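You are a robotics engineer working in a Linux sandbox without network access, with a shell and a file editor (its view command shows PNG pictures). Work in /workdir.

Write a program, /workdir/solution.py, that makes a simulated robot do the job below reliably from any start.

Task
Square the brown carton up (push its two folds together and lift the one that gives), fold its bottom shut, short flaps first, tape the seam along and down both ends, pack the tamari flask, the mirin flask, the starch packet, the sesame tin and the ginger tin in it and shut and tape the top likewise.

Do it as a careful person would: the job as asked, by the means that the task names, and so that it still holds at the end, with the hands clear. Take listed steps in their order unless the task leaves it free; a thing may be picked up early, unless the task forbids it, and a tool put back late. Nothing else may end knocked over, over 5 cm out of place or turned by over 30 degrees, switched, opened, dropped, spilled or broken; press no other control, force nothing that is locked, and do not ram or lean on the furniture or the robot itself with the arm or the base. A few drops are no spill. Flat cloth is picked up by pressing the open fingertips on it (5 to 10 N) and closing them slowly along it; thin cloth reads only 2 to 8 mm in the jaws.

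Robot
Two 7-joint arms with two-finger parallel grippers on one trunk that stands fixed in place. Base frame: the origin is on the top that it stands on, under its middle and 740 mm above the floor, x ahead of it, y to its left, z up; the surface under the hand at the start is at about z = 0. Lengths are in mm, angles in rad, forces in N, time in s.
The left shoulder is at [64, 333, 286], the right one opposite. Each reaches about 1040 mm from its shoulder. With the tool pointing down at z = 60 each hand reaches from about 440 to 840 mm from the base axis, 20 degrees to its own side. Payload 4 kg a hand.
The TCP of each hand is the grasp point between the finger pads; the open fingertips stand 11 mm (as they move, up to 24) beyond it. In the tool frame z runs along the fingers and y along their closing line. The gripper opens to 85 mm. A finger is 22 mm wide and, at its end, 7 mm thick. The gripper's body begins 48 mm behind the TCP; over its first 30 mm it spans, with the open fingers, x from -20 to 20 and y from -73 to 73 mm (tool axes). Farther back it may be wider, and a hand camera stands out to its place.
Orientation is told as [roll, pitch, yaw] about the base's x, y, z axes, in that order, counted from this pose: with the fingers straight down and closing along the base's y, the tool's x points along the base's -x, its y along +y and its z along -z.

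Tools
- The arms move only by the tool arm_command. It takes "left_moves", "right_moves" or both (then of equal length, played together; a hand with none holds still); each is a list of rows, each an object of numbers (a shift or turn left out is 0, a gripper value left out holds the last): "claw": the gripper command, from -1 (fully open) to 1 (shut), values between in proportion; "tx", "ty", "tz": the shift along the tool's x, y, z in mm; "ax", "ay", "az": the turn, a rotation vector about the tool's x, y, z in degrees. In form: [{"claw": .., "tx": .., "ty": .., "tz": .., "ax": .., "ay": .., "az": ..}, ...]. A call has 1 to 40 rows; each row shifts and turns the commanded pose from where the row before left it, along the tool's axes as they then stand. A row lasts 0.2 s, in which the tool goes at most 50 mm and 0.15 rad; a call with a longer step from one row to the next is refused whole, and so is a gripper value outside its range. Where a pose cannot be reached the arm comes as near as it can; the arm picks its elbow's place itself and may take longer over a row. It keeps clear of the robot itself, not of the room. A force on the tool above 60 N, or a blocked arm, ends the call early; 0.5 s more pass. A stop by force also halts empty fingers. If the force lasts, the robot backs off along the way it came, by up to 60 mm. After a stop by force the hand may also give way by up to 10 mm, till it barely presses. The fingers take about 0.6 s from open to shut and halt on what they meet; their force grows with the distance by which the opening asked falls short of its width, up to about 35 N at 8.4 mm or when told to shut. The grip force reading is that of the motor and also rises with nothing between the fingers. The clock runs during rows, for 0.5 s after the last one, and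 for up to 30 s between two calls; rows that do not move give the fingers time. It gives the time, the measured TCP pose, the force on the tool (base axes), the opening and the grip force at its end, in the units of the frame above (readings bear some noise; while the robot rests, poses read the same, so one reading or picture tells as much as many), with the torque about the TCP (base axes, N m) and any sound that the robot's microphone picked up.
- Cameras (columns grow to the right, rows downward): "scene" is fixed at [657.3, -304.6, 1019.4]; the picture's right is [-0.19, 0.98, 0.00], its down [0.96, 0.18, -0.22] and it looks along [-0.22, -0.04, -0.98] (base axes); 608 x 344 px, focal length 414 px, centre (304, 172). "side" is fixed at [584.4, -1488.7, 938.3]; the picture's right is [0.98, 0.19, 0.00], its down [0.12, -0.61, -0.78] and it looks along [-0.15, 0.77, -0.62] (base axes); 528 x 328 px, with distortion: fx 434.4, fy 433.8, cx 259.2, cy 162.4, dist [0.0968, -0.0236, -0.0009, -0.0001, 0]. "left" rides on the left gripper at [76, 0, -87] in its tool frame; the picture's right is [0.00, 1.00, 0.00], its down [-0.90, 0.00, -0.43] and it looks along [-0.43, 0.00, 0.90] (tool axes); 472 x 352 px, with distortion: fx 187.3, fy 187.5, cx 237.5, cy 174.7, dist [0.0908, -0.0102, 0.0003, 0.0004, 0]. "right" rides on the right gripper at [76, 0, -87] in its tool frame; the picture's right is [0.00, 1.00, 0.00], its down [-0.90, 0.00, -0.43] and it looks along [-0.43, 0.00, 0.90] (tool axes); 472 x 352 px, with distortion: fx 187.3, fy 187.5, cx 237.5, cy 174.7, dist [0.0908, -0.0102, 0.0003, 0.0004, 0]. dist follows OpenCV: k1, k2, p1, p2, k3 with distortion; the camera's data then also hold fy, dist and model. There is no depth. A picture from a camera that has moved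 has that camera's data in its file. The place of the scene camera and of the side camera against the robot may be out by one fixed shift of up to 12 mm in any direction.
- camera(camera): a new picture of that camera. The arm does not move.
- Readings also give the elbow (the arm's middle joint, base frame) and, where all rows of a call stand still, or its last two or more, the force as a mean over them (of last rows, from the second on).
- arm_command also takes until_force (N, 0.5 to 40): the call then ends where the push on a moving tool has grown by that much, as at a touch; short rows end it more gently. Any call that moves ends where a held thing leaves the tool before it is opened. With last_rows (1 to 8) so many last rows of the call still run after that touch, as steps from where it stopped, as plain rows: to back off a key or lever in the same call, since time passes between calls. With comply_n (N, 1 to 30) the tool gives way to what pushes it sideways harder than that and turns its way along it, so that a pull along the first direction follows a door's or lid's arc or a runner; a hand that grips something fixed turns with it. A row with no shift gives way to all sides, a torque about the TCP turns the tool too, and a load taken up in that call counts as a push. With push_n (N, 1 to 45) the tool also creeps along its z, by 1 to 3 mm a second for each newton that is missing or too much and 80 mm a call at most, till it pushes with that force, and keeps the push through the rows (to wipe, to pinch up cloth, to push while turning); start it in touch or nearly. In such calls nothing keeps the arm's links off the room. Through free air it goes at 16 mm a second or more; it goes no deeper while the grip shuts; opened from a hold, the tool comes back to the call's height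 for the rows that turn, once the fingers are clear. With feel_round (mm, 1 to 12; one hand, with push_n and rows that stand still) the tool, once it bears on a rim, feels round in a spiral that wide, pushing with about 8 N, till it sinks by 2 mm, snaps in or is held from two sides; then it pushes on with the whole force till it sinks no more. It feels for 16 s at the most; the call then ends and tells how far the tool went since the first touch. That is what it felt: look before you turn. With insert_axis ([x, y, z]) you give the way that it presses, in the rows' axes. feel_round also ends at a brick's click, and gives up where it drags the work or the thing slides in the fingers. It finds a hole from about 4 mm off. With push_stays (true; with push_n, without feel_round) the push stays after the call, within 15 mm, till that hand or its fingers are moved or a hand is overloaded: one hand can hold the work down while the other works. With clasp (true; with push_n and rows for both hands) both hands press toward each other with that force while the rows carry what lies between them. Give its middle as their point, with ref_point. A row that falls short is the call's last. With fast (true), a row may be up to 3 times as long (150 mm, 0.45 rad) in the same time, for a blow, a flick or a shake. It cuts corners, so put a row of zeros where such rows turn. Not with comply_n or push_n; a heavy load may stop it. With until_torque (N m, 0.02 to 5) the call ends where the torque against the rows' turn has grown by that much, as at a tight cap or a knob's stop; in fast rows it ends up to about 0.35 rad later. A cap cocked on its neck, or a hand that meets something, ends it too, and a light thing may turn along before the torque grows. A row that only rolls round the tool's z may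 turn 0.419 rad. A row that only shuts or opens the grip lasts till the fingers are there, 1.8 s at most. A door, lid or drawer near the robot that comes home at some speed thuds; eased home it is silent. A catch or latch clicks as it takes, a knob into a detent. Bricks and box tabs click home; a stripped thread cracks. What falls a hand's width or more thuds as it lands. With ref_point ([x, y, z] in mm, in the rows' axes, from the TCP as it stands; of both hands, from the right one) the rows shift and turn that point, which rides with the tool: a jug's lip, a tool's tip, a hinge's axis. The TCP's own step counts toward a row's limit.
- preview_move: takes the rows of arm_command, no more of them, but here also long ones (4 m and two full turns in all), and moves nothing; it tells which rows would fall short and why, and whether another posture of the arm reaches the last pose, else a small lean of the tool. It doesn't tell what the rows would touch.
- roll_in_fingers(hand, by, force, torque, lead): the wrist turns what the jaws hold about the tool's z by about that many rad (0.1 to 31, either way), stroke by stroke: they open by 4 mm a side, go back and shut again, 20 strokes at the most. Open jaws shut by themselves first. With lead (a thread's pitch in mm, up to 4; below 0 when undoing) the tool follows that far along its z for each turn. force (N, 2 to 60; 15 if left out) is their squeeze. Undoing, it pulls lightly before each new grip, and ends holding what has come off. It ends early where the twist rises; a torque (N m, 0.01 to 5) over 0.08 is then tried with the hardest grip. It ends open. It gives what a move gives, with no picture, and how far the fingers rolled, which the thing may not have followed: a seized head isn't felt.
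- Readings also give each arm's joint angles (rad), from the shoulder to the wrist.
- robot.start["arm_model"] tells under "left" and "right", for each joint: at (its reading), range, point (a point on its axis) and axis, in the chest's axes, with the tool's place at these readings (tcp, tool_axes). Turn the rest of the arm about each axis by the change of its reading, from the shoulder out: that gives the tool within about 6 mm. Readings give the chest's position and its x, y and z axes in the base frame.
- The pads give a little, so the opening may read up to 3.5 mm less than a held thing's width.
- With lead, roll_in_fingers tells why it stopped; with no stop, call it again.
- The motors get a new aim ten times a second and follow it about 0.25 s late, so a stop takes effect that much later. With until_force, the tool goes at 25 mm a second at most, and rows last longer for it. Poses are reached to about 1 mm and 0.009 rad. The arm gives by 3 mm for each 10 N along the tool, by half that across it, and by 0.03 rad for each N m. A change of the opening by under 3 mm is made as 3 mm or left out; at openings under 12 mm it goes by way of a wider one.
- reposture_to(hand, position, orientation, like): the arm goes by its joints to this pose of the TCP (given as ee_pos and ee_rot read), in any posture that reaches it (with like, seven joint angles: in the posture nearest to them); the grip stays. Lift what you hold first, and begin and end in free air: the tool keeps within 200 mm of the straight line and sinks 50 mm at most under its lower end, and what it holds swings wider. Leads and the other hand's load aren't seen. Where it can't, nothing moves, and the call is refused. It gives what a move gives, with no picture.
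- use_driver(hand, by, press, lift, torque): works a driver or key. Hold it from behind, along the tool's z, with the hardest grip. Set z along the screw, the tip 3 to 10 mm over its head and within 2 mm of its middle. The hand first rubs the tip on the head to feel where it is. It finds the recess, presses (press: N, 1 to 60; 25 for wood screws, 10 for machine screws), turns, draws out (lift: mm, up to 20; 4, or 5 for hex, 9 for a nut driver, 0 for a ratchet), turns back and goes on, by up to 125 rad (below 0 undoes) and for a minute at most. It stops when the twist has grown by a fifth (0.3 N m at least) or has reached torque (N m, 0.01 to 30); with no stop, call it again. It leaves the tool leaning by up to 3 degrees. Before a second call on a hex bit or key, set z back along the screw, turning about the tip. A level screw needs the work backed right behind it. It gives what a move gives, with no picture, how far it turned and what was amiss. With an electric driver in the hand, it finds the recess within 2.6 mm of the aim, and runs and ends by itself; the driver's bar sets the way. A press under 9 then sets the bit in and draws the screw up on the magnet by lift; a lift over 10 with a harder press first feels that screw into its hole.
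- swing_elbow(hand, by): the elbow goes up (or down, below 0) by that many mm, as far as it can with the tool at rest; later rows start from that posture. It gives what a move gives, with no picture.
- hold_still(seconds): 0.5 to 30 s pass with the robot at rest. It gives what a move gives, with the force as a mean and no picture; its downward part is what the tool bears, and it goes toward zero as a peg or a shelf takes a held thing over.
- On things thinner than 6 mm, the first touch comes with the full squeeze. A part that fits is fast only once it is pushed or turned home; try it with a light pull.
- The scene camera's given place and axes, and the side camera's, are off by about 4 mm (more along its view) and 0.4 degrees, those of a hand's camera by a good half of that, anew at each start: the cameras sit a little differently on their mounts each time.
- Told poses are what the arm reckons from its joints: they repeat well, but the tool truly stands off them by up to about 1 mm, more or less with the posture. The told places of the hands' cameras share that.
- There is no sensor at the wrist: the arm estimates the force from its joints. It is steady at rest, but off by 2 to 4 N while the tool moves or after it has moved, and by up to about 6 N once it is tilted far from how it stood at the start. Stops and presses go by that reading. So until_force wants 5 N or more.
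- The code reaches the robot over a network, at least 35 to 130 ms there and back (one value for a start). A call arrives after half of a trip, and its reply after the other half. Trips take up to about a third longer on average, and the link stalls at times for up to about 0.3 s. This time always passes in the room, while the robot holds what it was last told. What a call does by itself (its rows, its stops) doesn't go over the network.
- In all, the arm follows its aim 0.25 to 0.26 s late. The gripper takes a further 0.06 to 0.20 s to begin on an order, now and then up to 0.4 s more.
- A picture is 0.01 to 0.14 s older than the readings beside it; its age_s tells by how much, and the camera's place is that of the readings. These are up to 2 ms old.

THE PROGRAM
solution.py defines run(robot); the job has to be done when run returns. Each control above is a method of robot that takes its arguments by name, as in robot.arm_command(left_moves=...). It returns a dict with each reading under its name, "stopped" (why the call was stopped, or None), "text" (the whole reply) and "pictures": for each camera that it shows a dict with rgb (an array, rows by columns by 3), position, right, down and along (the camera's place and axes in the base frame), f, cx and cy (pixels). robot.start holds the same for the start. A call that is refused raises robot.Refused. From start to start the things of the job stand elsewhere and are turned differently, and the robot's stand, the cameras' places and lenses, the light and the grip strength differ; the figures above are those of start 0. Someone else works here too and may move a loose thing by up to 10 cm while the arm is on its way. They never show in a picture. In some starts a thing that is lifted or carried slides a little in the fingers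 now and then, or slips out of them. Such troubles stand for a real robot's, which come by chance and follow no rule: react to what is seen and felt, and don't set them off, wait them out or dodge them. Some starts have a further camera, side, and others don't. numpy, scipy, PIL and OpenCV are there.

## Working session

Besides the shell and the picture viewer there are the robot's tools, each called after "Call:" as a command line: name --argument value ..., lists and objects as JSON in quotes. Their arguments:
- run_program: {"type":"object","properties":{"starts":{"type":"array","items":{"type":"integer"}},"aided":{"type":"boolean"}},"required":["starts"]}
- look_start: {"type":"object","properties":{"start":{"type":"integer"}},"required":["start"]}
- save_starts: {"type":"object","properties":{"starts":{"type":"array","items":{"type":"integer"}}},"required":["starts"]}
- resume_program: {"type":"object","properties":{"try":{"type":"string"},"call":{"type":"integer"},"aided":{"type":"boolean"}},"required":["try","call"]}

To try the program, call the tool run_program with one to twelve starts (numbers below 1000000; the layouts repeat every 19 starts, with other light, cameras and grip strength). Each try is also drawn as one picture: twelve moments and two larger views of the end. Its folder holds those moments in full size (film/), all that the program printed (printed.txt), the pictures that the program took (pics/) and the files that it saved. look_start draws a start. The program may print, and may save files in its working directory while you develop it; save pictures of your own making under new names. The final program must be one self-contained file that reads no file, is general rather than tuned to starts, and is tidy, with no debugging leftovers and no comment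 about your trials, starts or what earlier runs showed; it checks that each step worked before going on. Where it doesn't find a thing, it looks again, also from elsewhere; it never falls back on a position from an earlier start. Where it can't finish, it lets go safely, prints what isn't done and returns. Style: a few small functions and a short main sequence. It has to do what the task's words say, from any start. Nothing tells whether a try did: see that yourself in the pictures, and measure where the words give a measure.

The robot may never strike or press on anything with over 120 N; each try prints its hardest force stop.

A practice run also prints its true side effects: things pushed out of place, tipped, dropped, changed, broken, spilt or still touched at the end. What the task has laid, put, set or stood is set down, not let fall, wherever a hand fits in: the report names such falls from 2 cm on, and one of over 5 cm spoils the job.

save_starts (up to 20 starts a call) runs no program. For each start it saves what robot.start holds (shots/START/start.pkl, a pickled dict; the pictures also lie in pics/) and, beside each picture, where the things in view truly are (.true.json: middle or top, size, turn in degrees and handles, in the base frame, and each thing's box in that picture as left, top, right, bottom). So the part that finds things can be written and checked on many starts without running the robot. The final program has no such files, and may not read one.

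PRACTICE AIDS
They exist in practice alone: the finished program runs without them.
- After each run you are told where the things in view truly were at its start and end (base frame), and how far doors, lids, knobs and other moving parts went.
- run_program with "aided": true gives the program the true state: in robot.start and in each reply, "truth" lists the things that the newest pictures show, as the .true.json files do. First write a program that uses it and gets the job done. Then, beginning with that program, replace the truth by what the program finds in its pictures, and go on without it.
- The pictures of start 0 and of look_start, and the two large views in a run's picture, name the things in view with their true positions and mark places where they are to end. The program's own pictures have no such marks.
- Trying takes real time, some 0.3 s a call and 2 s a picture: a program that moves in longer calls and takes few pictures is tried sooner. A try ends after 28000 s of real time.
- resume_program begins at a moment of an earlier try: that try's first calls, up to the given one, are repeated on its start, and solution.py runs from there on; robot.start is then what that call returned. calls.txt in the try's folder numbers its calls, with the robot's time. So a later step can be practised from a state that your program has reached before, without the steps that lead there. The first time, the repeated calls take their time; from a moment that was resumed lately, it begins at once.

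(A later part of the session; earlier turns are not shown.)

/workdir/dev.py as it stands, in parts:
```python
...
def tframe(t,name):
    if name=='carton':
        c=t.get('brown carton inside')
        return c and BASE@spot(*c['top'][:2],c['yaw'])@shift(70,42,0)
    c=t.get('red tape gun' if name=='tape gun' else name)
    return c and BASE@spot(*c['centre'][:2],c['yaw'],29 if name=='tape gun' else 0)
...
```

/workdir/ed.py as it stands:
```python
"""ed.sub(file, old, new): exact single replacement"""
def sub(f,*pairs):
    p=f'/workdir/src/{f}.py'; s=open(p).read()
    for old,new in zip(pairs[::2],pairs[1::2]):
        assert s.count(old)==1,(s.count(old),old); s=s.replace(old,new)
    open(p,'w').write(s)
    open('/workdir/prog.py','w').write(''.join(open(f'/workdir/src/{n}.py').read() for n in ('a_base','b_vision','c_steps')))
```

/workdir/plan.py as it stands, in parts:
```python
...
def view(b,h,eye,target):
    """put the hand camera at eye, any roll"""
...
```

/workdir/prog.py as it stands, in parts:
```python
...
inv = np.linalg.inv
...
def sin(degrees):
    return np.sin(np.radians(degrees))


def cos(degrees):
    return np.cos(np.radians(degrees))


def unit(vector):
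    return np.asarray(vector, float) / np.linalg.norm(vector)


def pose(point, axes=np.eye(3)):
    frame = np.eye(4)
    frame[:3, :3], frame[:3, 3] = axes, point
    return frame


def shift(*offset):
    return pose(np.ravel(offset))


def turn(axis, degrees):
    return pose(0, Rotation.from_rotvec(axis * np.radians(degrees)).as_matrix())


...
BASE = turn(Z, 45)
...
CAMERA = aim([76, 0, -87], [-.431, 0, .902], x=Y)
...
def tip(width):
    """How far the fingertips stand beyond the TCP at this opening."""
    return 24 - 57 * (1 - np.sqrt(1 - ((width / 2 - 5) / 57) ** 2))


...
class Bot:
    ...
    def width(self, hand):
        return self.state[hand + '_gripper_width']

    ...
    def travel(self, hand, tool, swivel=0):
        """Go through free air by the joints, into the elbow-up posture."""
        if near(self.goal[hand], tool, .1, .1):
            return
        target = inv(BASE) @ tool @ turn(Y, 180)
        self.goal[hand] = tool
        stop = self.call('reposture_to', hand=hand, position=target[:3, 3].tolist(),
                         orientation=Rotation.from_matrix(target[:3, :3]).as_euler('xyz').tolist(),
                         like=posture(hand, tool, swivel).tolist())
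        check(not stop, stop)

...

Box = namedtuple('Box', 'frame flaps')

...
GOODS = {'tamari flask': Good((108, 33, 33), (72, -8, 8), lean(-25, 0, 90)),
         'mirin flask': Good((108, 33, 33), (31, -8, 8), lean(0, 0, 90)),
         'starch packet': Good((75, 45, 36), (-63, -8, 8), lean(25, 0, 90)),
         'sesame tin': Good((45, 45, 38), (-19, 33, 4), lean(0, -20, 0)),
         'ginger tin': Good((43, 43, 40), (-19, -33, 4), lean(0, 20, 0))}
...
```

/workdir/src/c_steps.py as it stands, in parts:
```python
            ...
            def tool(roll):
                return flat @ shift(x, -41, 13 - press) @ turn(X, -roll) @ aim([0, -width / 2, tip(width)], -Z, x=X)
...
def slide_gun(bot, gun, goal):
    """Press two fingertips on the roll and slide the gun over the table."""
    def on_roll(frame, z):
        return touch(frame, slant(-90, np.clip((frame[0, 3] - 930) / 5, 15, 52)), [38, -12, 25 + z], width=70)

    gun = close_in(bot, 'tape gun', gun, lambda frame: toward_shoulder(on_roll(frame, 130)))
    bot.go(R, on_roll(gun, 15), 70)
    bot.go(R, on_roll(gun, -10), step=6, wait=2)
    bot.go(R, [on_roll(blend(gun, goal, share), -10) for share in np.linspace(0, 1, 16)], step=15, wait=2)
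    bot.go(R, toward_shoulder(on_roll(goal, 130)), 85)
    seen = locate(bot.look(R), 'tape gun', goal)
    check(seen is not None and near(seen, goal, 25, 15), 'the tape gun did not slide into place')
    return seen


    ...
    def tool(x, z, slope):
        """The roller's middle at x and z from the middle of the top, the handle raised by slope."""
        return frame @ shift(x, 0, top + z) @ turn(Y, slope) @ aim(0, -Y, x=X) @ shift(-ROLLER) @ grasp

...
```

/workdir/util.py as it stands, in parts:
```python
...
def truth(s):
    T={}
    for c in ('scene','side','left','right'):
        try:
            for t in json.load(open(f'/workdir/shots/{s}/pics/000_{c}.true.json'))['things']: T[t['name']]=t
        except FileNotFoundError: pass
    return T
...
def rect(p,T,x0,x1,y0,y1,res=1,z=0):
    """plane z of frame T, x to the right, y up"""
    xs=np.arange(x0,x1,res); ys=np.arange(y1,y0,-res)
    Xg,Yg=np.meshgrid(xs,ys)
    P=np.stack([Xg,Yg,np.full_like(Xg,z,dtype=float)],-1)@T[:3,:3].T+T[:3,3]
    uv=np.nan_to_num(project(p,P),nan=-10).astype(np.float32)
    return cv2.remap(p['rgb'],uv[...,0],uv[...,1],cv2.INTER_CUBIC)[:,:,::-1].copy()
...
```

Call:
run_program --starts '[0,2,6,9,15,23]' --aided true

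```text
start 0: the program ran to its end; ended at 44 s after 21 calls; force stops 0; side effects: none; picture: runs/061_start0/film.png
truly, at the start (base frame, mm): brown carton middle [523.0, -475.0, 2.0], turned -57.0 degrees; tamari flask middle [268.0, -482.0, 17.0], turned 43.0 degrees; brown carton inside top [488.0, -498.0, 74.0], turned -57.0 degrees; mirin flask middle [250.0, -356.0, 17.0], turned -156.0 degrees; starch packet middle [463.0, -264.0, 18.0], turned 158.0 degrees; sesame tin middle [423.0, -347.0, 19.0], turned 56.0 degrees; ginger tin middle [330.0, -392.0, 20.0], turned -159.0 degrees; brown carton back bottom flap middle [528.0, -638.0, 11.0], turned to 0.0 degrees (shut 90.0, open 0.0); brown carton front bottom flap middle [453.0, -520.0, 2.0], turned to 0.0 degrees (shut 90.0, open 0.0); brown carton left bottom flap middle [440.0, -493.0, 8.0], turned to 0.0 degrees (shut 90.0, open 0.0); brown carton right bottom flap middle [548.0, -661.0, 4.0], turned to -0.0 degrees (shut 90.0, open 0.0); brown carton back wall middle [599.0, -592.0, 11.0], turned to 178.0 degrees (shut 90.0, open 0.0); brown carton left wall middle [507.0, -449.0, 8.0], turned to 2.0 degrees (shut 90.0, open 0.0); brown carton right wall middle [615.0, -618.0, 4.0], turned to 2.0 degrees (shut 90.0, open 0.0); brown carton back top flap middle [669.0, -547.0, 11.0], turned to 0.0 degrees (shut 90.0, open 0.0); brown carton front top flap middle [594.0, -429.0, 2.0], turned to 0.0 degrees (shut 90.0, open 0.0)
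truly, at the end (base frame, mm): brown carton middle [523.0, -475.0, 2.0], turned -57.0 degrees; tamari flask middle [268.0, -482.0, 17.0], turned 43.0 degrees; brown carton inside top [488.0, -498.0, 74.0], turned -57.0 degrees; mirin flask middle [250.0, -356.0, 17.0], turned -156.0 degrees; starch packet middle [463.0, -264.0, 18.0], turned 158.0 degrees; sesame tin middle [423.0, -347.0, 19.0], turned 56.0 degrees; ginger tin middle [330.0, -392.0, 20.0], turned -159.0 degrees; brown carton left bottom flap middle [440.0, -493.0, 8.0], turned to 0.0 degrees (shut 90.0, open 0.0); brown carton front bottom flap middle [453.0, -520.0, 2.0], turned to 0.0 degrees (shut 90.0, open 0.0); brown carton left wall middle [507.0, -449.0, 8.0], turned to 2.0 degrees (shut 90.0, open 0.0); brown carton left top flap middle [574.0, -406.0, 8.0], turned to 0.0 degrees (shut 90.0, open 0.0); brown carton front top flap middle [594.0, -429.0, 2.0], turned to 0.0 degrees (shut 90.0, open 0.0); brown carton back bottom flap middle [528.0, -638.0, 11.0], turned to 0.0 degrees (shut 90.0, open 0.0); brown carton back wall middle [599.0, -592.0, 11.0], turned to 178.0 degrees (shut 90.0, open 0.0); brown carton right bottom flap middle [548.0, -661.0, 4.0], turned to -0.0 degrees (shut 90.0, open 0.0); carton leaflet middle [702.0, -287.0, 133.0], turned -45.0 degrees
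truly, parts that move: brown carton back bottom flap turns from 90 (shut) to 0 (open) degrees: 0 at the start, 0 to 0 on the way, 0 at the end; brown carton front bottom flap turns from 90 (shut) to 0 (open) degrees: 0 at the start, 0 to 0 on the way, 0 at the end; brown carton left bottom flap turns from 90 (shut) to 0 (open) degrees: 0 at the start, 0 to 0 on the way, 0 at the end; brown carton right bottom flap turns from 90 (shut) to 0 (open) degrees: -0 at the start, -0 to -0 on the way, -0 at the end; brown carton back wall turns from 90 (shut) to 0 (open) degrees: 178 at the start, 178 to 178 on the way, 178 at the end; brown carton left wall turns from 90 (shut) to 0 (open) degrees: 2 at the start, 2 to 2 on the way, 2 at the end; brown carton right wall turns from 90 (shut) to 0 (open) degrees: 2 at the start, 2 to 2 on the way, 2 at the end; brown carton back top flap turns from 90 (shut) to 0 (open) degrees: 0 at the start, 0 to 0 on the way, 0 at the end
done

start 2: the program ran to its end; ended at 44 s after 21 calls; force stops 0; side effects: none; picture: runs/061_start2/film.png
truly, at the start (base frame, mm): brown carton middle [477.0, -697.0, 2.0], turned -41.0 degrees; tamari flask middle [335.0, -547.0, 17.0], turned -66.0 degrees; brown carton inside top [450.0, -728.0, 74.0], turned -41.0 degrees; mirin flask middle [315.0, -410.0, 17.0], turned 115.0 degrees; starch packet middle [429.0, -491.0, 18.0], turned 138.0 degrees; sesame tin middle [404.0, -359.0, 19.0], turned 169.0 degrees; ginger tin middle [549.0, -486.0, 20.0], turned 151.0 degrees; brown carton left top flap middle [507.0, -616.0, 8.0], turned to 0.0 degrees (shut 90.0, open 0.0); brown carton left wall middle [455.0, -677.0, 8.0], turned to 2.0 degrees (shut 90.0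, open 0.0); brown carton front top flap middle [532.0, -633.0, 2.0], turned to 0.0 degrees (shut 90.0, open 0.0); brown carton left bottom flap middle [402.0, -737.0, 8.0], turned to 0.0 degrees (shut 90.0, open 0.0); brown carton front bottom flap middle [422.0, -760.0, 2.0], turned to 0.0 degrees (shut 90.0, open 0.0); brown carton back top flap middle [638.0, -725.0, 11.0], turned to 0.0 degrees (shut 90.0, open 0.0); brown carton back wall middle [583.0, -788.0, 11.0], turned to 178.0 degrees (shut 90.0, open 0.0); brown carton back bottom flap middle [528.0, -852.0, 11.0], turned to 0.0 degrees (shut 90.0, open 0.0); brown carton right wall middle [606.0, -808.0, 4.0], turned to 2.0 degrees (shut 90.0, open 0.0)
truly, at the end (base frame, mm): brown carton middle [477.0, -697.0, 2.0], turned -41.0 degrees; tamari flask middle [335.0, -547.0, 17.0], turned -66.0 degrees; brown carton inside top [450.0, -728.0, 74.0], turned -41.0 degrees; mirin flask middle [315.0, -410.0, 17.0], turned 115.0 degrees; starch packet middle [429.0, -491.0, 18.0], turned 138.0 degrees; sesame tin middle [404.0, -359.0, 19.0], turned 169.0 degrees; ginger tin middle [549.0, -486.0, 20.0], turned 151.0 degrees; brown carton left top flap middle [507.0, -616.0, 8.0], turned to 0.0 degrees (shut 90.0, open 0.0); brown carton front top flap middle [532.0, -633.0, 2.0], turned to 0.0 degrees (shut 90.0, open 0.0); carton leaflet middle [765.0, -362.0, 133.0], turned -43.0 degrees; brown carton left wall middle [455.0, -677.0, 8.0], turned to 2.0 degrees (shut 90.0, open 0.0); brown carton back top flap middle [638.0, -725.0, 11.0], turned to 0.0 degrees (shut 90.0, open 0.0); brown carton left bottom flap middle [402.0, -737.0, 8.0], turned to 0.0 degrees (shut 90.0, open 0.0); brown carton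 back wall middle [583.0, -788.0, 11.0], turned to 178.0 degrees (shut 90.0, open 0.0); brown carton front bottom flap middle [422.0, -760.0, 2.0], turned to 0.0 degrees (shut 90.0, open 0.0); brown carton right wall middle [606.0, -808.0, 4.0], turned to 2.0 degrees (shut 90.0, open 0.0)
truly, parts that move: brown carton left top flap turns from 90 (shut) to 0 (open) degrees: 0 at the start, 0 to 0 on the way, 0 at the end; brown carton left wall turns from 90 (shut) to 0 (open) degrees: 2 at the start, 2 to 2 on the way, 2 at the end; brown carton front top flap turns from 90 (shut) to 0 (open) degrees: 0 at the start, 0 to 0 on the way, 0 at the end; brown carton left bottom flap turns from 90 (shut) to 0 (open) degrees: 0 at the start, 0 to 0 on the way, 0 at the end; brown carton front bottom flap turns from 90 (shut) to 0 (open) degrees: 0 at the start, 0 to 0 on the way, 0 at the end; brown carton back top flap turns from 90 (shut) to 0 (open) degrees: 0 at the start, 0 to 0 on the way, 0 at the end; brown carton back wall turns from 90 (shut) to 0 (open) degrees: 178 at the start, 178 to 178 on the way, 178 at the end; brown carton back bottom flap turns from 90 (shut) to 0 (open) degrees: 0 at the start, 0 to 0 on the way, 0 at the end
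done

start 6: the program ran to its end; ended at 53 s after 21 calls; force stops 0; side effects: none; picture: runs/061_start6/film.png
truly, at the start (base frame, mm): brown carton middle [472.0, -557.0, 2.0], turned 41.0 degrees; tamari flask middle [251.0, -516.0, 17.0], turned -25.0 degrees; brown carton inside top [500.0, -589.0, 74.0], turned 41.0 degrees; mirin flask middle [324.0, -426.0, 17.0], turned 67.0 degrees; starch packet middle [461.0, -280.0, 18.0], turned -63.0 degrees; sesame tin middle [282.0, -327.0, 19.0], turned -79.0 degrees; ginger tin middle [411.0, -368.0, 20.0], turned 96.0 degrees; brown carton left top flap middle [397.0, -516.0, 8.0], turned to 0.0 degrees (shut 90.0, open 0.0); brown carton front top flap middle [417.0, -494.0, 2.0], turned to 0.0 degrees (shut 90.0, open 0.0); brown carton left wall middle [450.0, -577.0, 8.0], turned to 2.0 degrees (shut 90.0, open 0.0); brown carton left bottom flap middle [502.0, -637.0, 8.0], turned to 0.0 degrees (shut 90.0, open 0.0); brown carton back top flap middle [523.0, -402.0, 11.0], turned to 0.0 degrees (shut 90.0, open 0.0); brown carton front bottom flap middle [528.0, -620.0, 2.0], turned to 0.0 degrees (shut 90.0, open 0.0); brown carton back wall middle [578.0, -465.0, 11.0], turned to 178.0 degrees (shut 90.0, open 0.0); brown carton right top flap middle [548.0, -385.0, 4.0], turned to -0.0 degrees (shut 90.0, open 0.0); brown carton back bottom flap middle [633.0, -528.0, 11.0], turned to 0.0 degrees (shut 90.0, open 0.0)
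truly, at the end (base frame, mm): brown carton middle [472.0, -557.0, 2.0], turned 41.0 degrees; tamari flask middle [251.0, -516.0, 17.0], turned -25.0 degrees; brown carton inside top [500.0, -589.0, 74.0], turned 41.0 degrees; mirin flask middle [324.0, -426.0, 17.0], turned 67.0 degrees; starch packet middle [461.0, -280.0, 18.0], turned -63.0 degrees; sesame tin middle [282.0, -327.0, 19.0], turned -79.0 degrees; ginger tin middle [411.0, -368.0, 20.0], turned 96.0 degrees; brown carton back top flap middle [523.0, -402.0, 11.0], turned to 0.0 degrees (shut 90.0, open 0.0); brown carton front top flap middle [417.0, -494.0, 2.0], turned to 0.0 degrees (shut 90.0, open 0.0); brown carton right top flap middle [548.0, -385.0, 4.0], turned to -0.0 degrees (shut 90.0, open 0.0); brown carton left top flap middle [397.0, -516.0, 8.0], turned to 0.0 degrees (shut 90.0, open 0.0); brown carton back wall middle [578.0, -465.0, 11.0], turned to 178.0 degrees (shut 90.0, open 0.0); brown carton left wall middle [450.0, -577.0, 8.0], turned to 2.0 degrees (shut 90.0, open 0.0); carton leaflet middle [676.0, -256.0, 133.0], turned -51.0 degrees; brown carton back bottom flap middle [633.0, -528.0, 11.0], turned to 0.0 degrees (shut 90.0, open 0.0); brown carton front bottom flap middle [528.0, -620.0, 2.0], turned to 0.0 degrees (shut 90.0, open 0.0)
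truly, parts that move: brown carton left top flap turns from 90 (shut) to 0 (open) degrees: 0 at the start, 0 to 0 on the way, 0 at the end; brown carton front top flap turns from 90 (shut) to 0 (open) degrees: 0 at the start, 0 to 0 on the way, 0 at the end; brown carton left wall turns from 90 (shut) to 0 (open) degrees: 2 at the start, 2 to 2 on the way, 2 at the end; brown carton left bottom flap turns from 90 (shut) to 0 (open) degrees: 0 at the start, 0 to 0 on the way, 0 at the end; brown carton back top flap turns from 90 (shut) to 0 (open) degrees: 0 at the start, 0 to 0 on the way, 0 at the end; brown carton front bottom flap turns from 90 (shut) to 0 (open) degrees: 0 at the start, 0 to 0 on the way, 0 at the end; brown carton back wall turns from 90 (shut) to 0 (open) degrees: 178 at the start, 178 to 178 on the way, 178 at the end; brown carton right top flap turns from 90 (shut) to 0 (open) degrees: -0 at the start, -0 to -0 on the way, -0 at the end
done

start 9: the program ran to its end; ended at 50 s after 21 calls; force stops 0; side effects: none; picture: runs/061_start9/film.png
truly, at the start (base frame, mm): brown carton middle [467.0, -435.0, 2.0], turned -39.0 degrees; tamari flask middle [189.0, -460.0, 17.0], turned -4.0 degrees; brown carton inside top [440.0, -467.0, 74.0], turned -39.0 degrees; mirin flask middle [361.0, -193.0, 17.0], turned 130.0 degrees; starch packet middle [309.0, -357.0, 18.0], turned 25.0 degrees; sesame tin middle [455.0, -243.0, 19.0], turned -157.0 degrees; ginger tin middle [366.0, -292.0, 20.0], turned -138.0 degrees; brown carton left bottom flap middle [393.0, -478.0, 8.0], turned to 0.0 degrees (shut 90.0, open 0.0); brown carton front bottom flap middle [414.0, -500.0, 2.0], turned to 0.0 degrees (shut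 90.0, open 0.0); brown carton left wall middle [443.0, -416.0, 8.0], turned to 2.0 degrees (shut 90.0, open 0.0); brown carton back bottom flap middle [522.0, -588.0, 11.0], turned to 0.0 degrees (shut 90.0, open 0.0); brown carton back wall middle [575.0, -523.0, 11.0], turned to 178.0 degrees (shut 90.0, open 0.0); brown carton right bottom flap middle [548.0, -604.0, 4.0], turned to -0.0 degrees (shut 90.0, open 0.0); carton leaflet middle [682.0, -237.0, 133.0], turned -50.0 degrees; brown carton left top flap middle [494.0, -354.0, 8.0], turned to 0.0 degrees (shut 90.0, open 0.0); brown carton front top flap middle [519.0, -369.0, 2.0], turned to 0.0 degrees (shut 90.0, open 0.0)
truly, at the end (base frame, mm): brown carton middle [467.0, -435.0, 2.0], turned -39.0 degrees; tamari flask middle [189.0, -460.0, 17.0], turned -4.0 degrees; brown carton inside top [440.0, -467.0, 74.0], turned -39.0 degrees; mirin flask middle [361.0, -193.0, 17.0], turned 130.0 degrees; starch packet middle [309.0, -357.0, 18.0], turned 25.0 degrees; sesame tin middle [455.0, -243.0, 19.0], turned -157.0 degrees; ginger tin middle [366.0, -292.0, 20.0], turned -138.0 degrees; brown carton left top flap middle [494.0, -354.0, 8.0], turned to 0.0 degrees (shut 90.0, open 0.0); brown carton left wall middle [443.0, -416.0, 8.0], turned to 2.0 degrees (shut 90.0, open 0.0); brown carton front top flap middle [519.0, -369.0, 2.0], turned to 0.0 degrees (shut 90.0, open 0.0); brown carton left bottom flap middle [393.0, -478.0, 8.0], turned to 0.0 degrees (shut 90.0, open 0.0); brown carton front bottom flap middle [414.0, -500.0, 2.0], turned to 0.0 degrees (shut 90.0, open 0.0); carton leaflet middle [682.0, -237.0, 133.0], turned -50.0 degrees; brown carton back top flap middle [628.0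, -458.0, 11.0], turned to 0.0 degrees (shut 90.0, open 0.0); brown carton back wall middle [575.0, -523.0, 11.0], turned to 178.0 degrees (shut 90.0, open 0.0); brown carton back bottom flap middle [522.0, -588.0, 11.0], turned to 0.0 degrees (shut 90.0, open 0.0)
truly, parts that move: brown carton left bottom flap turns from 90 (shut) to 0 (open) degrees: 0 at the start, 0 to 0 on the way, 0 at the end; brown carton front bottom flap turns from 90 (shut) to 0 (open) degrees: 0 at the start, 0 to 0 on the way, 0 at the end; brown carton left wall turns from 90 (shut) to 0 (open) degrees: 2 at the start, 2 to 2 on the way, 2 at the end; brown carton back bottom flap turns from 90 (shut) to 0 (open) degrees: 0 at the start, 0 to 0 on the way, 0 at the end; brown carton back wall turns from 90 (shut) to 0 (open) degrees: 178 at the start, 178 to 178 on the way, 178 at the end; brown carton right bottom flap turns from 90 (shut) to 0 (open) degrees: -0 at the start, -0 to -0 on the way, -0 at the end; brown carton left top flap turns from 90 (shut) to 0 (open) degrees: 0 at the start, 0 to 0 on the way, 0 at the end; brown carton front top flap turns from 90 (shut) to 0 (open) degrees: 0 at the start, 0 to 0 on the way, 0 at the end
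done

start 15: the program ran to its end; ended at 53 s after 21 calls; force stops 0; side effects: none; picture: runs/061_start15/film.png
truly, at the start (base frame, mm): brown carton middle [533.0, -620.0, 2.0], turned -34.0 degrees; tamari flask middle [233.0, -543.0, 17.0], turned -46.0 degrees; brown carton inside top [510.0, -655.0, 74.0], turned -34.0 degrees; mirin flask middle [592.0, -432.0, 17.0], turned -61.0 degrees; starch packet middle [397.0, -515.0, 18.0], turned -125.0 degrees; sesame tin middle [483.0, -446.0, 19.0], turned 142.0 degrees; ginger tin middle [311.0, -495.0, 20.0], turned 104.0 degrees; brown carton left bottom flap middle [464.0, -669.0, 8.0], turned to 0.0 degrees (shut 90.0, open 0.0); brown carton left wall middle [509.0, -603.0, 8.0], turned to 2.0 degrees (shut 90.0, open 0.0); brown carton front bottom flap middle [486.0, -689.0, 2.0], turned to 0.0 degrees (shut 90.0, open 0.0); brown carton left top flap middle [554.0, -537.0, 8.0], turned to 0.0 degrees (shut 90.0, open 0.0); brown carton front top flap middle [581.0, -551.0, 2.0], turned to 0.0 degrees (shut 90.0, open 0.0); brown carton back bottom flap middle [602.0, -768.0, 11.0], turned to 0.0 degrees (shut 90.0, open 0.0); brown carton back wall middle [649.0, -699.0, 11.0], turned to 178.0 degrees (shut 90.0, open 0.0); brown carton right bottom flap middle [629.0, -782.0, 4.0], turned to -0.0 degrees (shut 90.0, open 0.0); brown carton back top flap middle [696.0, -630.0, 11.0], turned to 0.0 degrees (shut 90.0, open 0.0)
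truly, at the end (base frame, mm): brown carton middle [533.0, -620.0, 2.0], turned -34.0 degrees; tamari flask middle [233.0, -543.0, 17.0], turned -46.0 degrees; brown carton inside top [510.0, -655.0, 74.0], turned -34.0 degrees; mirin flask middle [592.0, -432.0, 17.0], turned -61.0 degrees; starch packet middle [397.0, -515.0, 18.0], turned -125.0 degrees; sesame tin middle [483.0, -446.0, 19.0], turned 142.0 degrees; ginger tin middle [311.0, -495.0, 20.0], turned 104.0 degrees; brown carton left wall middle [509.0, -603.0, 8.0], turned to 2.0 degrees (shut 90.0, open 0.0); brown carton left bottom flap middle [464.0, -669.0, 8.0], turned to 0.0 degrees (shut 90.0, open 0.0); brown carton left top flap middle [554.0, -537.0, 8.0], turned to 0.0 degrees (shut 90.0, open 0.0); brown carton front bottom flap middle [486.0, -689.0, 2.0], turned to 0.0 degrees (shut 90.0, open 0.0); brown carton front top flap middle [581.0, -551.0, 2.0], turned to 0.0 degrees (shut 90.0, open 0.0); brown carton back wall middle [649.0, -699.0, 11.0], turned to 178.0 degrees (shut 90.0, open 0.0); brown carton back bottom flap middle [602.0, -768.0, 11.0], turned to 0.0 degrees (shut 90.0, open 0.0); brown carton back top flap middle [696.0, -630.0, 11.0], turned to 0.0 degrees (shut 90.0, open 0.0)
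truly, parts that move: brown carton left bottom flap turns from 90 (shut) to 0 (open) degrees: 0 at the start, 0 to 0 on the way, 0 at the end; brown carton left wall turns from 90 (shut) to 0 (open) degrees: 2 at the start, 2 to 2 on the way, 2 at the end; brown carton front bottom flap turns from 90 (shut) to 0 (open) degrees: 0 at the start, 0 to 0 on the way, 0 at the end; brown carton left top flap turns from 90 (shut) to 0 (open) degrees: 0 at the start, 0 to 0 on the way, 0 at the end; brown carton front top flap turns from 90 (shut) to 0 (open) degrees: 0 at the start, 0 to 0 on the way, 0 at the end; brown carton back bottom flap turns from 90 (shut) to 0 (open) degrees: 0 at the start, 0 to 0 on the way, 0 at the end; brown carton back wall turns from 90 (shut) to 0 (open) degrees: 178 at the start, 178 to 178 on the way, 178 at the end; brown carton right bottom flap turns from 90 (shut) to 0 (open) degrees: -0 at the start, -0 to -0 on the way, -0 at the end
done

start 23: the program ran to its end; ended at 52 s after 21 calls; force stops 0; side effects: none; picture: runs/061_start23/film.png
truly, at the start (base frame, mm): brown carton middle [454.0, -555.0, 2.0], turned -73.0 degrees; tamari flask middle [310.0, -435.0, 17.0], turned 111.0 degrees; brown carton inside top [414.0, -567.0, 74.0], turned -73.0 degrees; mirin flask middle [536.0, -387.0, 17.0], turned 154.0 degrees; starch packet middle [414.0, -185.0, 18.0], turned -86.0 degrees; sesame tin middle [356.0, -309.0, 19.0], turned -48.0 degrees; ginger tin middle [440.0, -330.0, 20.0], turned -47.0 degrees; brown carton left wall middle [445.0, -526.0, 8.0], turned to 2.0 degrees (shut 90.0, open 0.0); brown carton left top flap middle [522.0, -503.0, 8.0], turned to 0.0 degrees (shut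 90.0, open 0.0); brown carton left bottom flap middle [369.0, -549.0, 8.0], turned to 0.0 degrees (shut 90.0, open 0.0); brown carton front top flap middle [534.0, -531.0, 2.0], turned to 0.0 degrees (shut 90.0, open 0.0); brown carton front bottom flap middle [374.0, -579.0, 2.0], turned to 0.0 degrees (shut 90.0, open 0.0); brown carton back wall middle [494.0, -689.0, 11.0], turned to 178.0 degrees (shut 90.0, open 0.0); brown carton back top flap middle [574.0, -665.0, 11.0], turned to 0.0 degrees (shut 90.0, open 0.0); brown carton back bottom flap middle [414.0, -713.0, 11.0], turned to 0.0 degrees (shut 90.0, open 0.0); brown carton right wall middle [503.0, -718.0, 4.0], turned to 2.0 degrees (shut 90.0, open 0.0)
truly, at the end (base frame, mm): brown carton middle [454.0, -555.0, 2.0], turned -73.0 degrees; tamari flask middle [310.0, -435.0, 17.0], turned 111.0 degrees; brown carton inside top [414.0, -567.0, 74.0], turned -73.0 degrees; mirin flask middle [536.0, -387.0, 17.0], turned 154.0 degrees; starch packet middle [414.0, -185.0, 18.0], turned -86.0 degrees; sesame tin middle [356.0, -309.0, 19.0], turned -48.0 degrees; ginger tin middle [440.0, -330.0, 20.0], turned -47.0 degrees; brown carton left top flap middle [522.0, -503.0, 8.0], turned to 0.0 degrees (shut 90.0, open 0.0); brown carton left wall middle [445.0, -526.0, 8.0], turned to 2.0 degrees (shut 90.0, open 0.0); brown carton front top flap middle [534.0, -531.0, 2.0], turned to 0.0 degrees (shut 90.0, open 0.0); brown carton left bottom flap middle [369.0, -549.0, 8.0], turned to 0.0 degrees (shut 90.0, open 0.0); brown carton front bottom flap middle [374.0, -579.0, 2.0], turned to 0.0 degrees (shut 90.0, open 0.0); brown carton back top flap middle [574.0, -665.0, 11.0], turned to 0.0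 degrees (shut 90.0, open 0.0); brown carton back wall middle [494.0, -689.0, 11.0], turned to 178.0 degrees (shut 90.0, open 0.0); carton leaflet middle [830.0, -379.0, 133.0], turned -46.0 degrees; brown carton back bottom flap middle [414.0, -713.0, 11.0], turned to 0.0 degrees (shut 90.0, open 0.0)
truly, parts that move: brown carton left wall turns from 90 (shut) to 0 (open) degrees: 2 at the start, 2 to 2 on the way, 2 at the end; brown carton left top flap turns from 90 (shut) to 0 (open) degrees: 0 at the start, 0 to 0 on the way, 0 at the end; brown carton left bottom flap turns from 90 (shut) to 0 (open) degrees: 0 at the start, 0 to 0 on the way, 0 at the end; brown carton front top flap turns from 90 (shut) to 0 (open) degrees: 0 at the start, 0 to 0 on the way, 0 at the end; brown carton front bottom flap turns from 90 (shut) to 0 (open) degrees: 0 at the start, 0 to 0 on the way, 0 at the end; brown carton back wall turns from 90 (shut) to 0 (open) degrees: 178 at the start, 178 to 178 on the way, 178 at the end; brown carton back top flap turns from 90 (shut) to 0 (open) degrees: 0 at the start, 0 to 0 on the way, 0 at the end; brown carton back bottom flap turns from 90 (shut) to 0 (open) degrees: 0 at the start, 0 to 0 on the way, 0 at the end
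done
```

```bash
cd /workdir; cat > data.py <<'E'
import pickle,glob,numpy as np,util,dev
from prog import *
def views(f):
    d=pickle.load(open(f,'rb')); a=d['args'][0]; return d,(a if isinstance(a,list) else [a])
def layout(f): return int(f.split('_start')[1].split('/')[0])
E
python - <<'E'
import cv2
from data import *
rows=[]
for k in (0,2,6,9,15,23):
    fs=sorted(glob.glob(f'runs/061_start{k}/see/*.pkl')); t=util.truth(k%19); row=[]
    sv=views(fs[2])[1][0]
    for n,f in zip(GOODS,fs[3:]):
        G=dev.tframe(t,n); h=GOODS[n].size[2]; w=70 if 'flask' in n else 50 if 'pack' in n else 36
        row.append(np.vstack([util.rect(v['picture'],inv(BASE)@G,-w,w,-36,36,res=.5,z=h) for v in (views(f)[1][0],sv)]))
    rows.append(np.hstack(row))
cv2.imwrite('v/a.png',np.hstack([np.vstack(rows[:3]),np.vstack(rows[3:])]))
E
```

```text
(no output)
```

View /workdir/v/a.png

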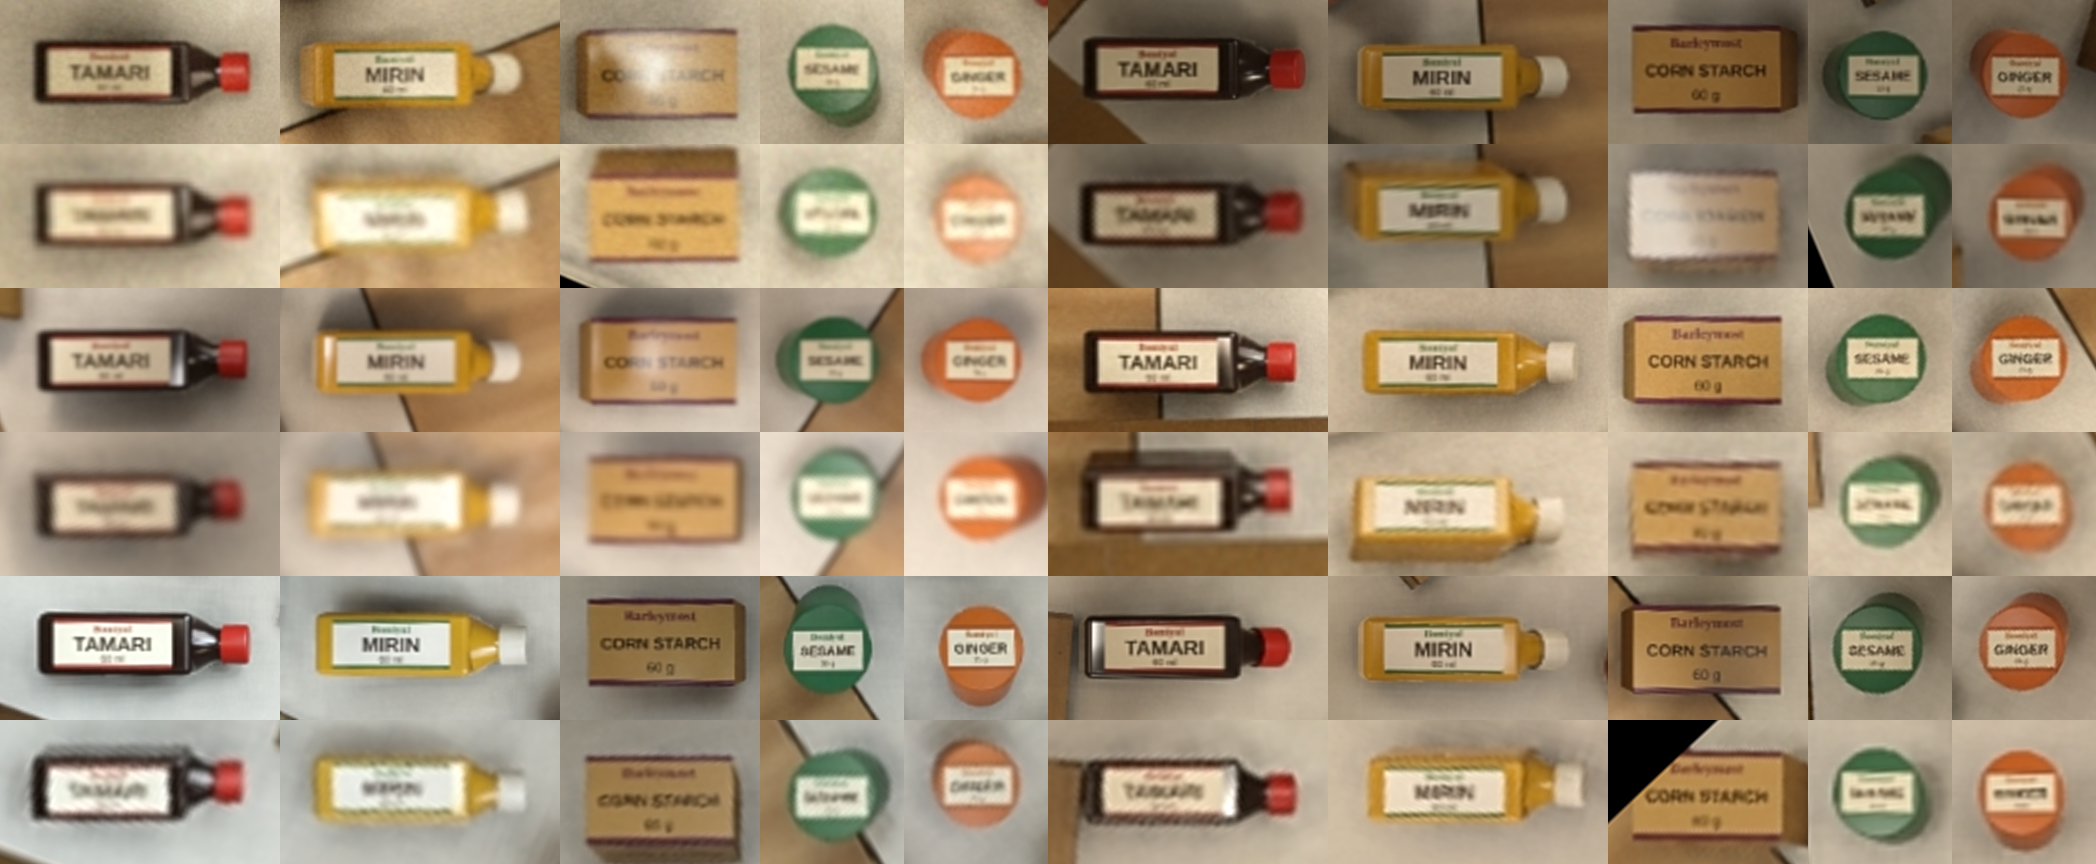

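```bash
cd /workdir; cat > src/b_vision.py <<'E'

# ---------------------------------------------------------------- seeing

def tones(rgb):
    """Lightness and two colour differences; exposure and colour cast only add constants to them."""
    mix = np.float32([[.15, 1, 0], [.3, -1, -1], [.05, 0, 1]])
    return np.log(np.asarray(rgb, np.float32) + 15) @ mix


def blur(image, sigma):
    return cv2.GaussianBlur(image, (0, 0), sigma)


class View:
    """A picture, read at points of the room."""

    def __init__(self, picture, tool=None, width=None):
        self.picture, self.layers = picture, {}
        axes = np.column_stack([picture[axis] for axis in ('right', 'down', 'along')])
        self.frame = BASE @ pose(picture['position'], axes)
        self.eye = self.frame[:3, 3]
        self.tones = tones(picture['rgb'])
        self.free = np.ones(self.tones.shape[:2], np.float32)
        if tool is not None:
            self.mask_hand(tool, width)
        slopes = blur(np.log(picture['rgb'].astype(np.float32) + 15), .7)
        gx, gy = (cv2.Sobel(slopes, -1, *order, scale=1 / 8) for order in ((1, 0), (0, 1)))
        strength = np.sqrt((gx * gx + gy * gy).sum(axis=2) + 1e-9)
        doubled = np.dstack([(gx * gx - gy * gy).sum(axis=2), (2 * gx * gy).sum(axis=2)])
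        self.edges = doubled * (self.free / strength / (blur(strength, 3) + .02))[..., None]

    def mask_hand(self, tool, width):
        half, end = width / 2, tip(width)
        finger = [(half - 2, end + 2), (half + 9, end + 2), (half + 16, end - 36), (half - 2, end - 40)]
        link = [(half - 2, end - 36), (half + 24, end - 36), (half / 2 + 55, -60), (0, -60), (0, -50)]
        for part, depth in ((finger, 13), (link, 22)):
            for side in (1, -1):
                corners = self.pixels([(x, side * y, z) for y, z in part for x in (-depth, depth)], tool)
                cv2.fillConvexPoly(self.free, cv2.convexHull(corners.astype(np.int32)), 0)

    def pixels(self, points, frames):
        """Columns and rows of points, for each of the frames that they may belong to."""
        picture, to_camera = self.picture, (inv(self.frame) @ frames).astype(np.float32)
        flat = np.reshape(points, (-1, 3)).astype(np.float32)
        x, y, z = np.moveaxis(to_camera[..., :3, :3] @ flat.T + to_camera[..., :3, 3:], -2, 0)
        x, y = x / np.maximum(z, 1), y / np.maximum(z, 1)
        k1, k2 = np.float32(picture.get('dist', (0, 0))[:2])
        square = np.minimum(x * x + y * y, 4)
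        scale = picture['f'] * (1 + k1 * square + k2 * square ** 2)
        pixels = np.stack([x * scale + picture['cx'], y * scale + picture['cy']], axis=-1)
        return pixels.reshape(*np.shape(frames)[:-2], *np.shape(points)[:-1], 2).astype(np.float32)

    def read(self, layer, pixels, sigma=.5):
        """A layer's values at pixels, blurred by about sigma pixels; zero outside the picture."""
        key = layer, round(2 * np.log2(max(sigma, .5)))
        if key not in self.layers:
            self.layers[key] = blur(getattr(self, layer), 2 ** (key[1] / 2))
        table = pixels.reshape(-1, pixels.shape[-2], 2)
        values = [cv2.remap(self.layers[key], table[first:first + 30000], None, cv2.INTER_LINEAR)
                  for first in range(0, len(table), 30000)]
        return np.concatenate(values).reshape(*pixels.shape[:-1], -1)

    def spread(self, frames, length):
        """How many pixels a length takes up at the frames' place."""
        return length * self.picture['f'] / np.linalg.norm(frames[:, :3, 3].mean(axis=0) - self.eye)

    def edge_fit(self, lines, frames, slack):
        """For each frame and each short line, how clearly an edge runs along it."""
        start, end = (self.pixels(lines[..., index, :], frames) for index in (0, 1))
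        dx, dy = np.moveaxis(end - start, -1, 0)
        seen = self.read('edges', (start + end) / 2, self.spread(frames, slack))
        return (seen[..., 0] * (dy * dy - dx * dx) - seen[..., 1] * 2 * dx * dy) / (dx * dx + dy * dy + .05)

    def colour_fit(self, spots, wanted, frames, slack):
        """For each frame, the correlation of the tones at the spots with the wanted ones."""
        pixels = self.pixels(spots, frames)
        weight = self.read('free', pixels)
        count = weight.sum(axis=1, keepdims=True) + 1e-6
        seen, wanted = (values - (values * weight).sum(axis=1, keepdims=True) / count
                        for values in (self.read('tones', pixels, self.spread(frames, slack)), wanted))
        both, own, other = ((a * b * weight).sum(axis=(1, 2)) for a, b in ((seen, wanted), (seen, seen), (wanted, wanted)))
        return both / np.sqrt((own + .1 * other) * other + 1e-6) * np.minimum(1, count[:, 0, 0] / len(spots) + .3)


def around(reach, step, swing, notch):
    """A grid of slides and turns in the x-y plane."""
    slides, turns = (size * np.arange(-round(span / size), round(span / size) + 1) for span, size in ((reach, step), (swing, notch)))
    frames = np.tile([turn(Z, angle) for angle in turns], (len(slides), len(slides), 1, 1, 1))
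    frames[..., 0, 3], frames[..., 1, 3] = slides[:, None, None], slides[:, None]
    return frames.reshape(-1, 4, 4)


def refine(rate, frame, step, notch):
    """Climb to the best rated frame nearby, in ever smaller steps; gives its rating too."""
    while step > .3:
        step, notch = step * .6, notch * .6
        frames = frame @ around(2 * step, step, 2 * notch, notch)
        ratings = rate(frames, step / 2)
        frame = frames[ratings.argmax()]
    return ratings.max(), frame


def trace(corners, spacing):
    """Short lines, as pairs of points, spread along a chain of corners."""
    corners, lines = np.asarray(corners, float), []
    for a, b in zip(corners, corners[1:]):
        count = max(1, round(np.linalg.norm(b - a) / spacing))
        lines += [a + (b - a) * (index + .5) / count + np.outer([-1, 1], unit(b - a)) for index in range(count)]
    return np.array(lines)


def oblong(x0, x1, y0, y1):
    return [(x0, y0), (x1, y0), (x1, y1), (x0, y1)]


def disc(x, y, radius):
    return [(x + radius * cos(angle), y + radius * sin(angle)) for angle in range(0, 360, 15)]


Look = namedtuple('Look', 'lines spots tones cell')
TABLE_GREY, LABEL, KRAFT, RED = (170, 170, 170), (205, 205, 195), (150, 115, 75), (175, 50, 50)


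def painted(cell, *faces, floor=0):
    """How a thing looks from above; each face is an outline, a height and a colour, painted in turn."""
    corners = np.vstack([outline for outline, _, _ in faces])
    xs, ys = (np.arange(low - 1.3 * cell, high + 1.8 * cell, cell) for low, high in zip(corners.min(0), corners.max(0)))
    spots, colours = [], []
    for x, y in ((x, y) for x in xs for y in ys):
        depths = [cv2.pointPolygonTest(np.float32(outline), (x, y), True) for outline, _, _ in faces]
        height, colour = [(floor, TABLE_GREY), *(face[1:] for face, depth in zip(faces, depths) if depth > 0)][-1]
        if max(depths) > -2 * cell:
            spots.append((x, y, height))
            colours.append(colour)
    lines = [trace([(*corner, height) for corner in (*outline, outline[0])], cell) for outline, height, _ in faces]
    return Look(np.vstack(lines), np.array(spots), tones(colours), cell)


def flask(body, cap):
    outline = [(-53, -16), (24, -16), (39, -8), (39, 8), (24, 16), (-53, 16)]
    return painted(8, (outline, 27, body), (oblong(-43, 15, -10, 10), 33, LABEL), (oblong(39, 54, -10, 10), 19, cap))


def tin(radius, height, body):
    return painted(6, (disc(0, 0, radius), height, body), (oblong(-16, 16, -9, 9), height, LABEL))


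LOOKS = {
    'tamari flask': flask((40, 30, 30), RED),
    'mirin flask': flask((180, 140, 45), LABEL),
    'starch packet': painted(8, (oblong(-37.5, 37.5, -22, 22), 36, (180, 140, 90))),
    'sesame tin': tin(22.5, 38, (55, 125, 90)),
    'ginger tin': tin(21.5, 40, (210, 115, 60)),
    'carton': painted(20, (oblong(-167, -33, -117, 117), 7, KRAFT), (oblong(-27, 167, -120, 120), 13, KRAFT),
                      (oblong(-170, 170, -48, 48), 12, KRAFT)),
    'tape gun': painted(14, (oblong(-147, -20, -28, -7), 12, RED), (disc(36, 10, 53.5), 25, (185, 120, 55)),
                        (disc(36, 10, 37), 25, RED), (disc(142, -50.5, 12), 26, (45, 45, 45)), floor=-29)}


def search(view, name, middle, reach):
    """The rating and the frame of the best match for a thing within reach of a frame."""
    def rate(frames, slack):
        return (view.edge_fit(look.lines, frames, slack).mean(axis=1)
                + view.colour_fit(look.spots, look.tones, frames, slack))

    look = LOOKS[name]
    step, notch = 1.3 * look.cell, 20
    frames = middle @ around(reach, step, 170, notch)
    ratings, matches = view.colour_fit(look.spots, look.tones, frames, step / 3), []
    for _ in range(8):
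        best = frames[ratings.argmax()]
        matches.append(refine(rate, best, step, notch))
        alike = frames[:, :3, 0] @ best[:3, 0] > .5
        ratings[alike & (np.linalg.norm(frames[:, :3, 3] - best[:3, 3], axis=1) < 2.5 * step)] = -1
    return max(matches, key=lambda match: match[0])


Box = namedtuple('Box', 'frame flaps')
E
python - <<'E'
from ed import sub
sub('a_base',"        return View(picture, camera, self.width(camera) if camera in HANDS else None)",
"        return View(picture, self.tool(camera), self.width(camera)) if camera in HANDS else View(picture)")
E
cat >> data.py <<'E'
def mk(v):
    p=v['picture']
    if v['camera']=='scene' or v['camera']=='side': w=View(p)
    else:
        cam=BASE@pose(p['position'],np.column_stack([p[a] for a in ('right','down','along')]))
        w=View(p,v.get('tool',cam@inv(CAMERA)),v['width'])
    w.truth=v['truth']; return w
def draw(view,lines,frame,k=2,im=None,col=(0,255,0)):
    if im is None:
        im=view.picture['rgb'][:,:,::-1].copy(); im[view.free<.5]=im[view.free<.5]//2+np.uint8([90,0,0]); im=cv2.resize(im,None,fx=k,fy=k,interpolation=cv2.INTER_CUBIC)
    for u in view.pixels(lines.reshape(-1,2,3).mean(1),frame): cv2.circle(im,(int((u[0]+.5)*k),int((u[1]+.5)*k)),1,col,-1)
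    return im
def err(F,G,name=''):
    e=dev.xyy(inv(G)@F)
    if 'flask' not in name and name not in('carton','tape gun'): e[2]=(e[2]+90)%180-90
    return e
E
cat > /tmp/t1.py <<'E'
import sys,time; sys.path.insert(0,'/workdir')
from data import *
from multiprocessing import Pool
def one(k):
    o=[]
    fs=sorted(glob.glob(f'/workdir/runs/061_start{k}/see/*.pkl')); t=util.truth(k%19)
    sv=mk(views(fs[2])[1][0]); t0=time.time()
    for n,f in zip(GOODS,fs[3:]):
        G=dev.tframe(t,n); s,F=search(sv,n,shift(560,-20,0),270); s2,F2=search(mk(views(f)[1][0]),n,G@shift(7,-5,0),110)
        o.append(f'{k} {n[:6]} survey {s:.2f} {err(F,G,n)} hover {s2:.2f} {err(F2,G,n)}')
    G=dev.tframe(t,'carton'); s,F=search(mk(views(fs[1])[1][0]),'carton',shift(800,-50,0),270); o.append(f'{k} carton {s:.2f} {err(F,G,"carton")}')
    s,F=search(mk(views(fs[0])[1][0]),'tape gun',shift(1050,0,29),270); o.append(f'{k} gun {s:.2f} {dev.xyy(F)} t {time.time()-t0:.1f}')
    return '\n'.join(o)
print('\n'.join(Pool(6).map(one,(0,2,6,9,15,23))))
E
nproc; OMP_NUM_THREADS=1 python /tmp/t1.py
```

```text
2
0 tamari survey 0.80 [ 356.  -251.1  -90.7] hover 1.79 [-1.6 -0.3 -0. ]
0 mirin  survey 1.14 [ 2.4 -1.4  1.3] hover 1.19 [ 5.3 -1.4 -0.6]
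0 starch survey 1.47 [ 2.  12.1  0.7] hover 1.16 [ 79.9 -44.4  67.8]
0 sesame survey 1.55 [1.4 1.7 0.4] hover 1.72 [-0.2  1.6 -1. ]
0 ginger survey 1.28 [ 0.3 -1.4 -2.1] hover 1.82 [ 1.5 -1.9  0.7]
0 carton 1.71 [-2.3 -1.5 -0.3]
0 gun 1.81 [1008.5    7.7   80.3] t 20.6
2 tamari survey 1.48 [ 1.4 -0.9  1. ] hover 1.78 [-2.2 -0.3  0.4]
2 mirin  survey 0.91 [-107.8  -68.1   23.4] hover 1.38 [ 4.5 -1.3 -0.6]
2 starch survey 1.84 [ 1.9  1.7 -0.3] hover 1.22 [-106.    23.8    0.9]
2 sesame survey 1.36 [ 0.3  3.8 -0.4] hover 1.61 [ 0.   0.3 -0.7]
2 ginger survey 1.68 [2.1 3.2 0.1] hover 1.87 [1.4 0.3 1.2]
2 carton 1.50 [-0.7 -3.  -0.4]
2 gun 1.66 [1111.9   39.8   95.6] t 20.5
6 tamari survey 1.60 [-2.1  1.5  0.4] hover 2.08 [-0.8  2.3 -0. ]
6 mirin  survey 1.33 [-0.   1.4  0.1] hover 1.87 [-1.4  1.5 -0.9]
6 starch survey 1.81 [-0.8 -2.2  0.5] hover 1.90 [0.2 2.8 0. ]
6 sesame survey 1.35 [-1.1 -2.3  0. ] hover 1.83 [-2.2 -0.7  3.6]
6 ginger survey 1.68 [0.9 3.5 1.6] hover 2.12 [2.5 0.  0.7]
6 carton 1.76 [-1.4  0.7 -0.6]
6 gun 1.97 [987.8  24.9  79.6] t 18.1
9 tamari survey 1.69 [-2.7  0.6  0.6] hover 1.90 [-3.3  1.7  0. ]
9 mirin  survey 1.28 [ -28.1    2.7 -179.8] hover 1.52 [ 1.6 -2.6 -0.6]
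9 starch survey 1.25 [-157.9   58.2   18.6] hover 2.15 [-1.   1.4  0.6]
9 sesame survey 1.76 [ 4.3  0.6 -0.9] hover 1.88 [ 1.  -1.6  0.1]
9 ginger survey 1.70 [ 3.2 -0.5 -0.8] hover 1.97 [ 0.4 -1.8 -0.5]
9 carton 1.87 [-1.6 -5.3 -0.5]
9 gun 2.17 [954.4 -56.5  90.5] t 18.9
15 tamari survey 0.72 [-223.2  412.8    3.6] hover 1.79 [-2.3 -1.3  0. ]
15 mirin  survey 1.16 [-1.1 -1.  -1.1] hover 1.88 [-1.9 -1.4  0.4]
15 starch survey 1.88 [-1.  1.  0.] hover 1.81 [-0.1 -0.1  0. ]
15 sesame survey 1.66 [ 1.2  0.2 -0.9] hover 1.85 [0.7 1.1 1.6]
15 ginger survey 1.59 [ 0.9 -0.5  1.8] hover 1.99 [0.1 1.3 1.2]
15 carton 1.88 [-2.2 -0.3 -0.3]
15 gun 1.91 [1123.     7.3   98.4] t 20.4
23 tamari survey 0.68 [ 283.4 -186.4 -152.7] hover 1.79 [4.1 0.4 0. ]
23 mirin  survey 1.65 [ 0.7  0.3 -0.6] hover 1.66 [ 1.9 -0.5 -0.6]
23 starch survey 1.57 [14.5 -0.2 -3.5] hover 1.71 [-0.6 -0.7  0.3]
23 sesame survey 1.64 [-2.6  0.  -0. ] hover 1.90 [-1.8 -0.6  1.1]
23 ginger survey 1.70 [-1.5 -0.3 -0.2] hover 2.03 [-1.7  0.  -0.2]
23 carton 1.69 [-2.  -0.7 -0.7]
23 gun 1.68 [1023.    37.7   89.7] t 20.5
```

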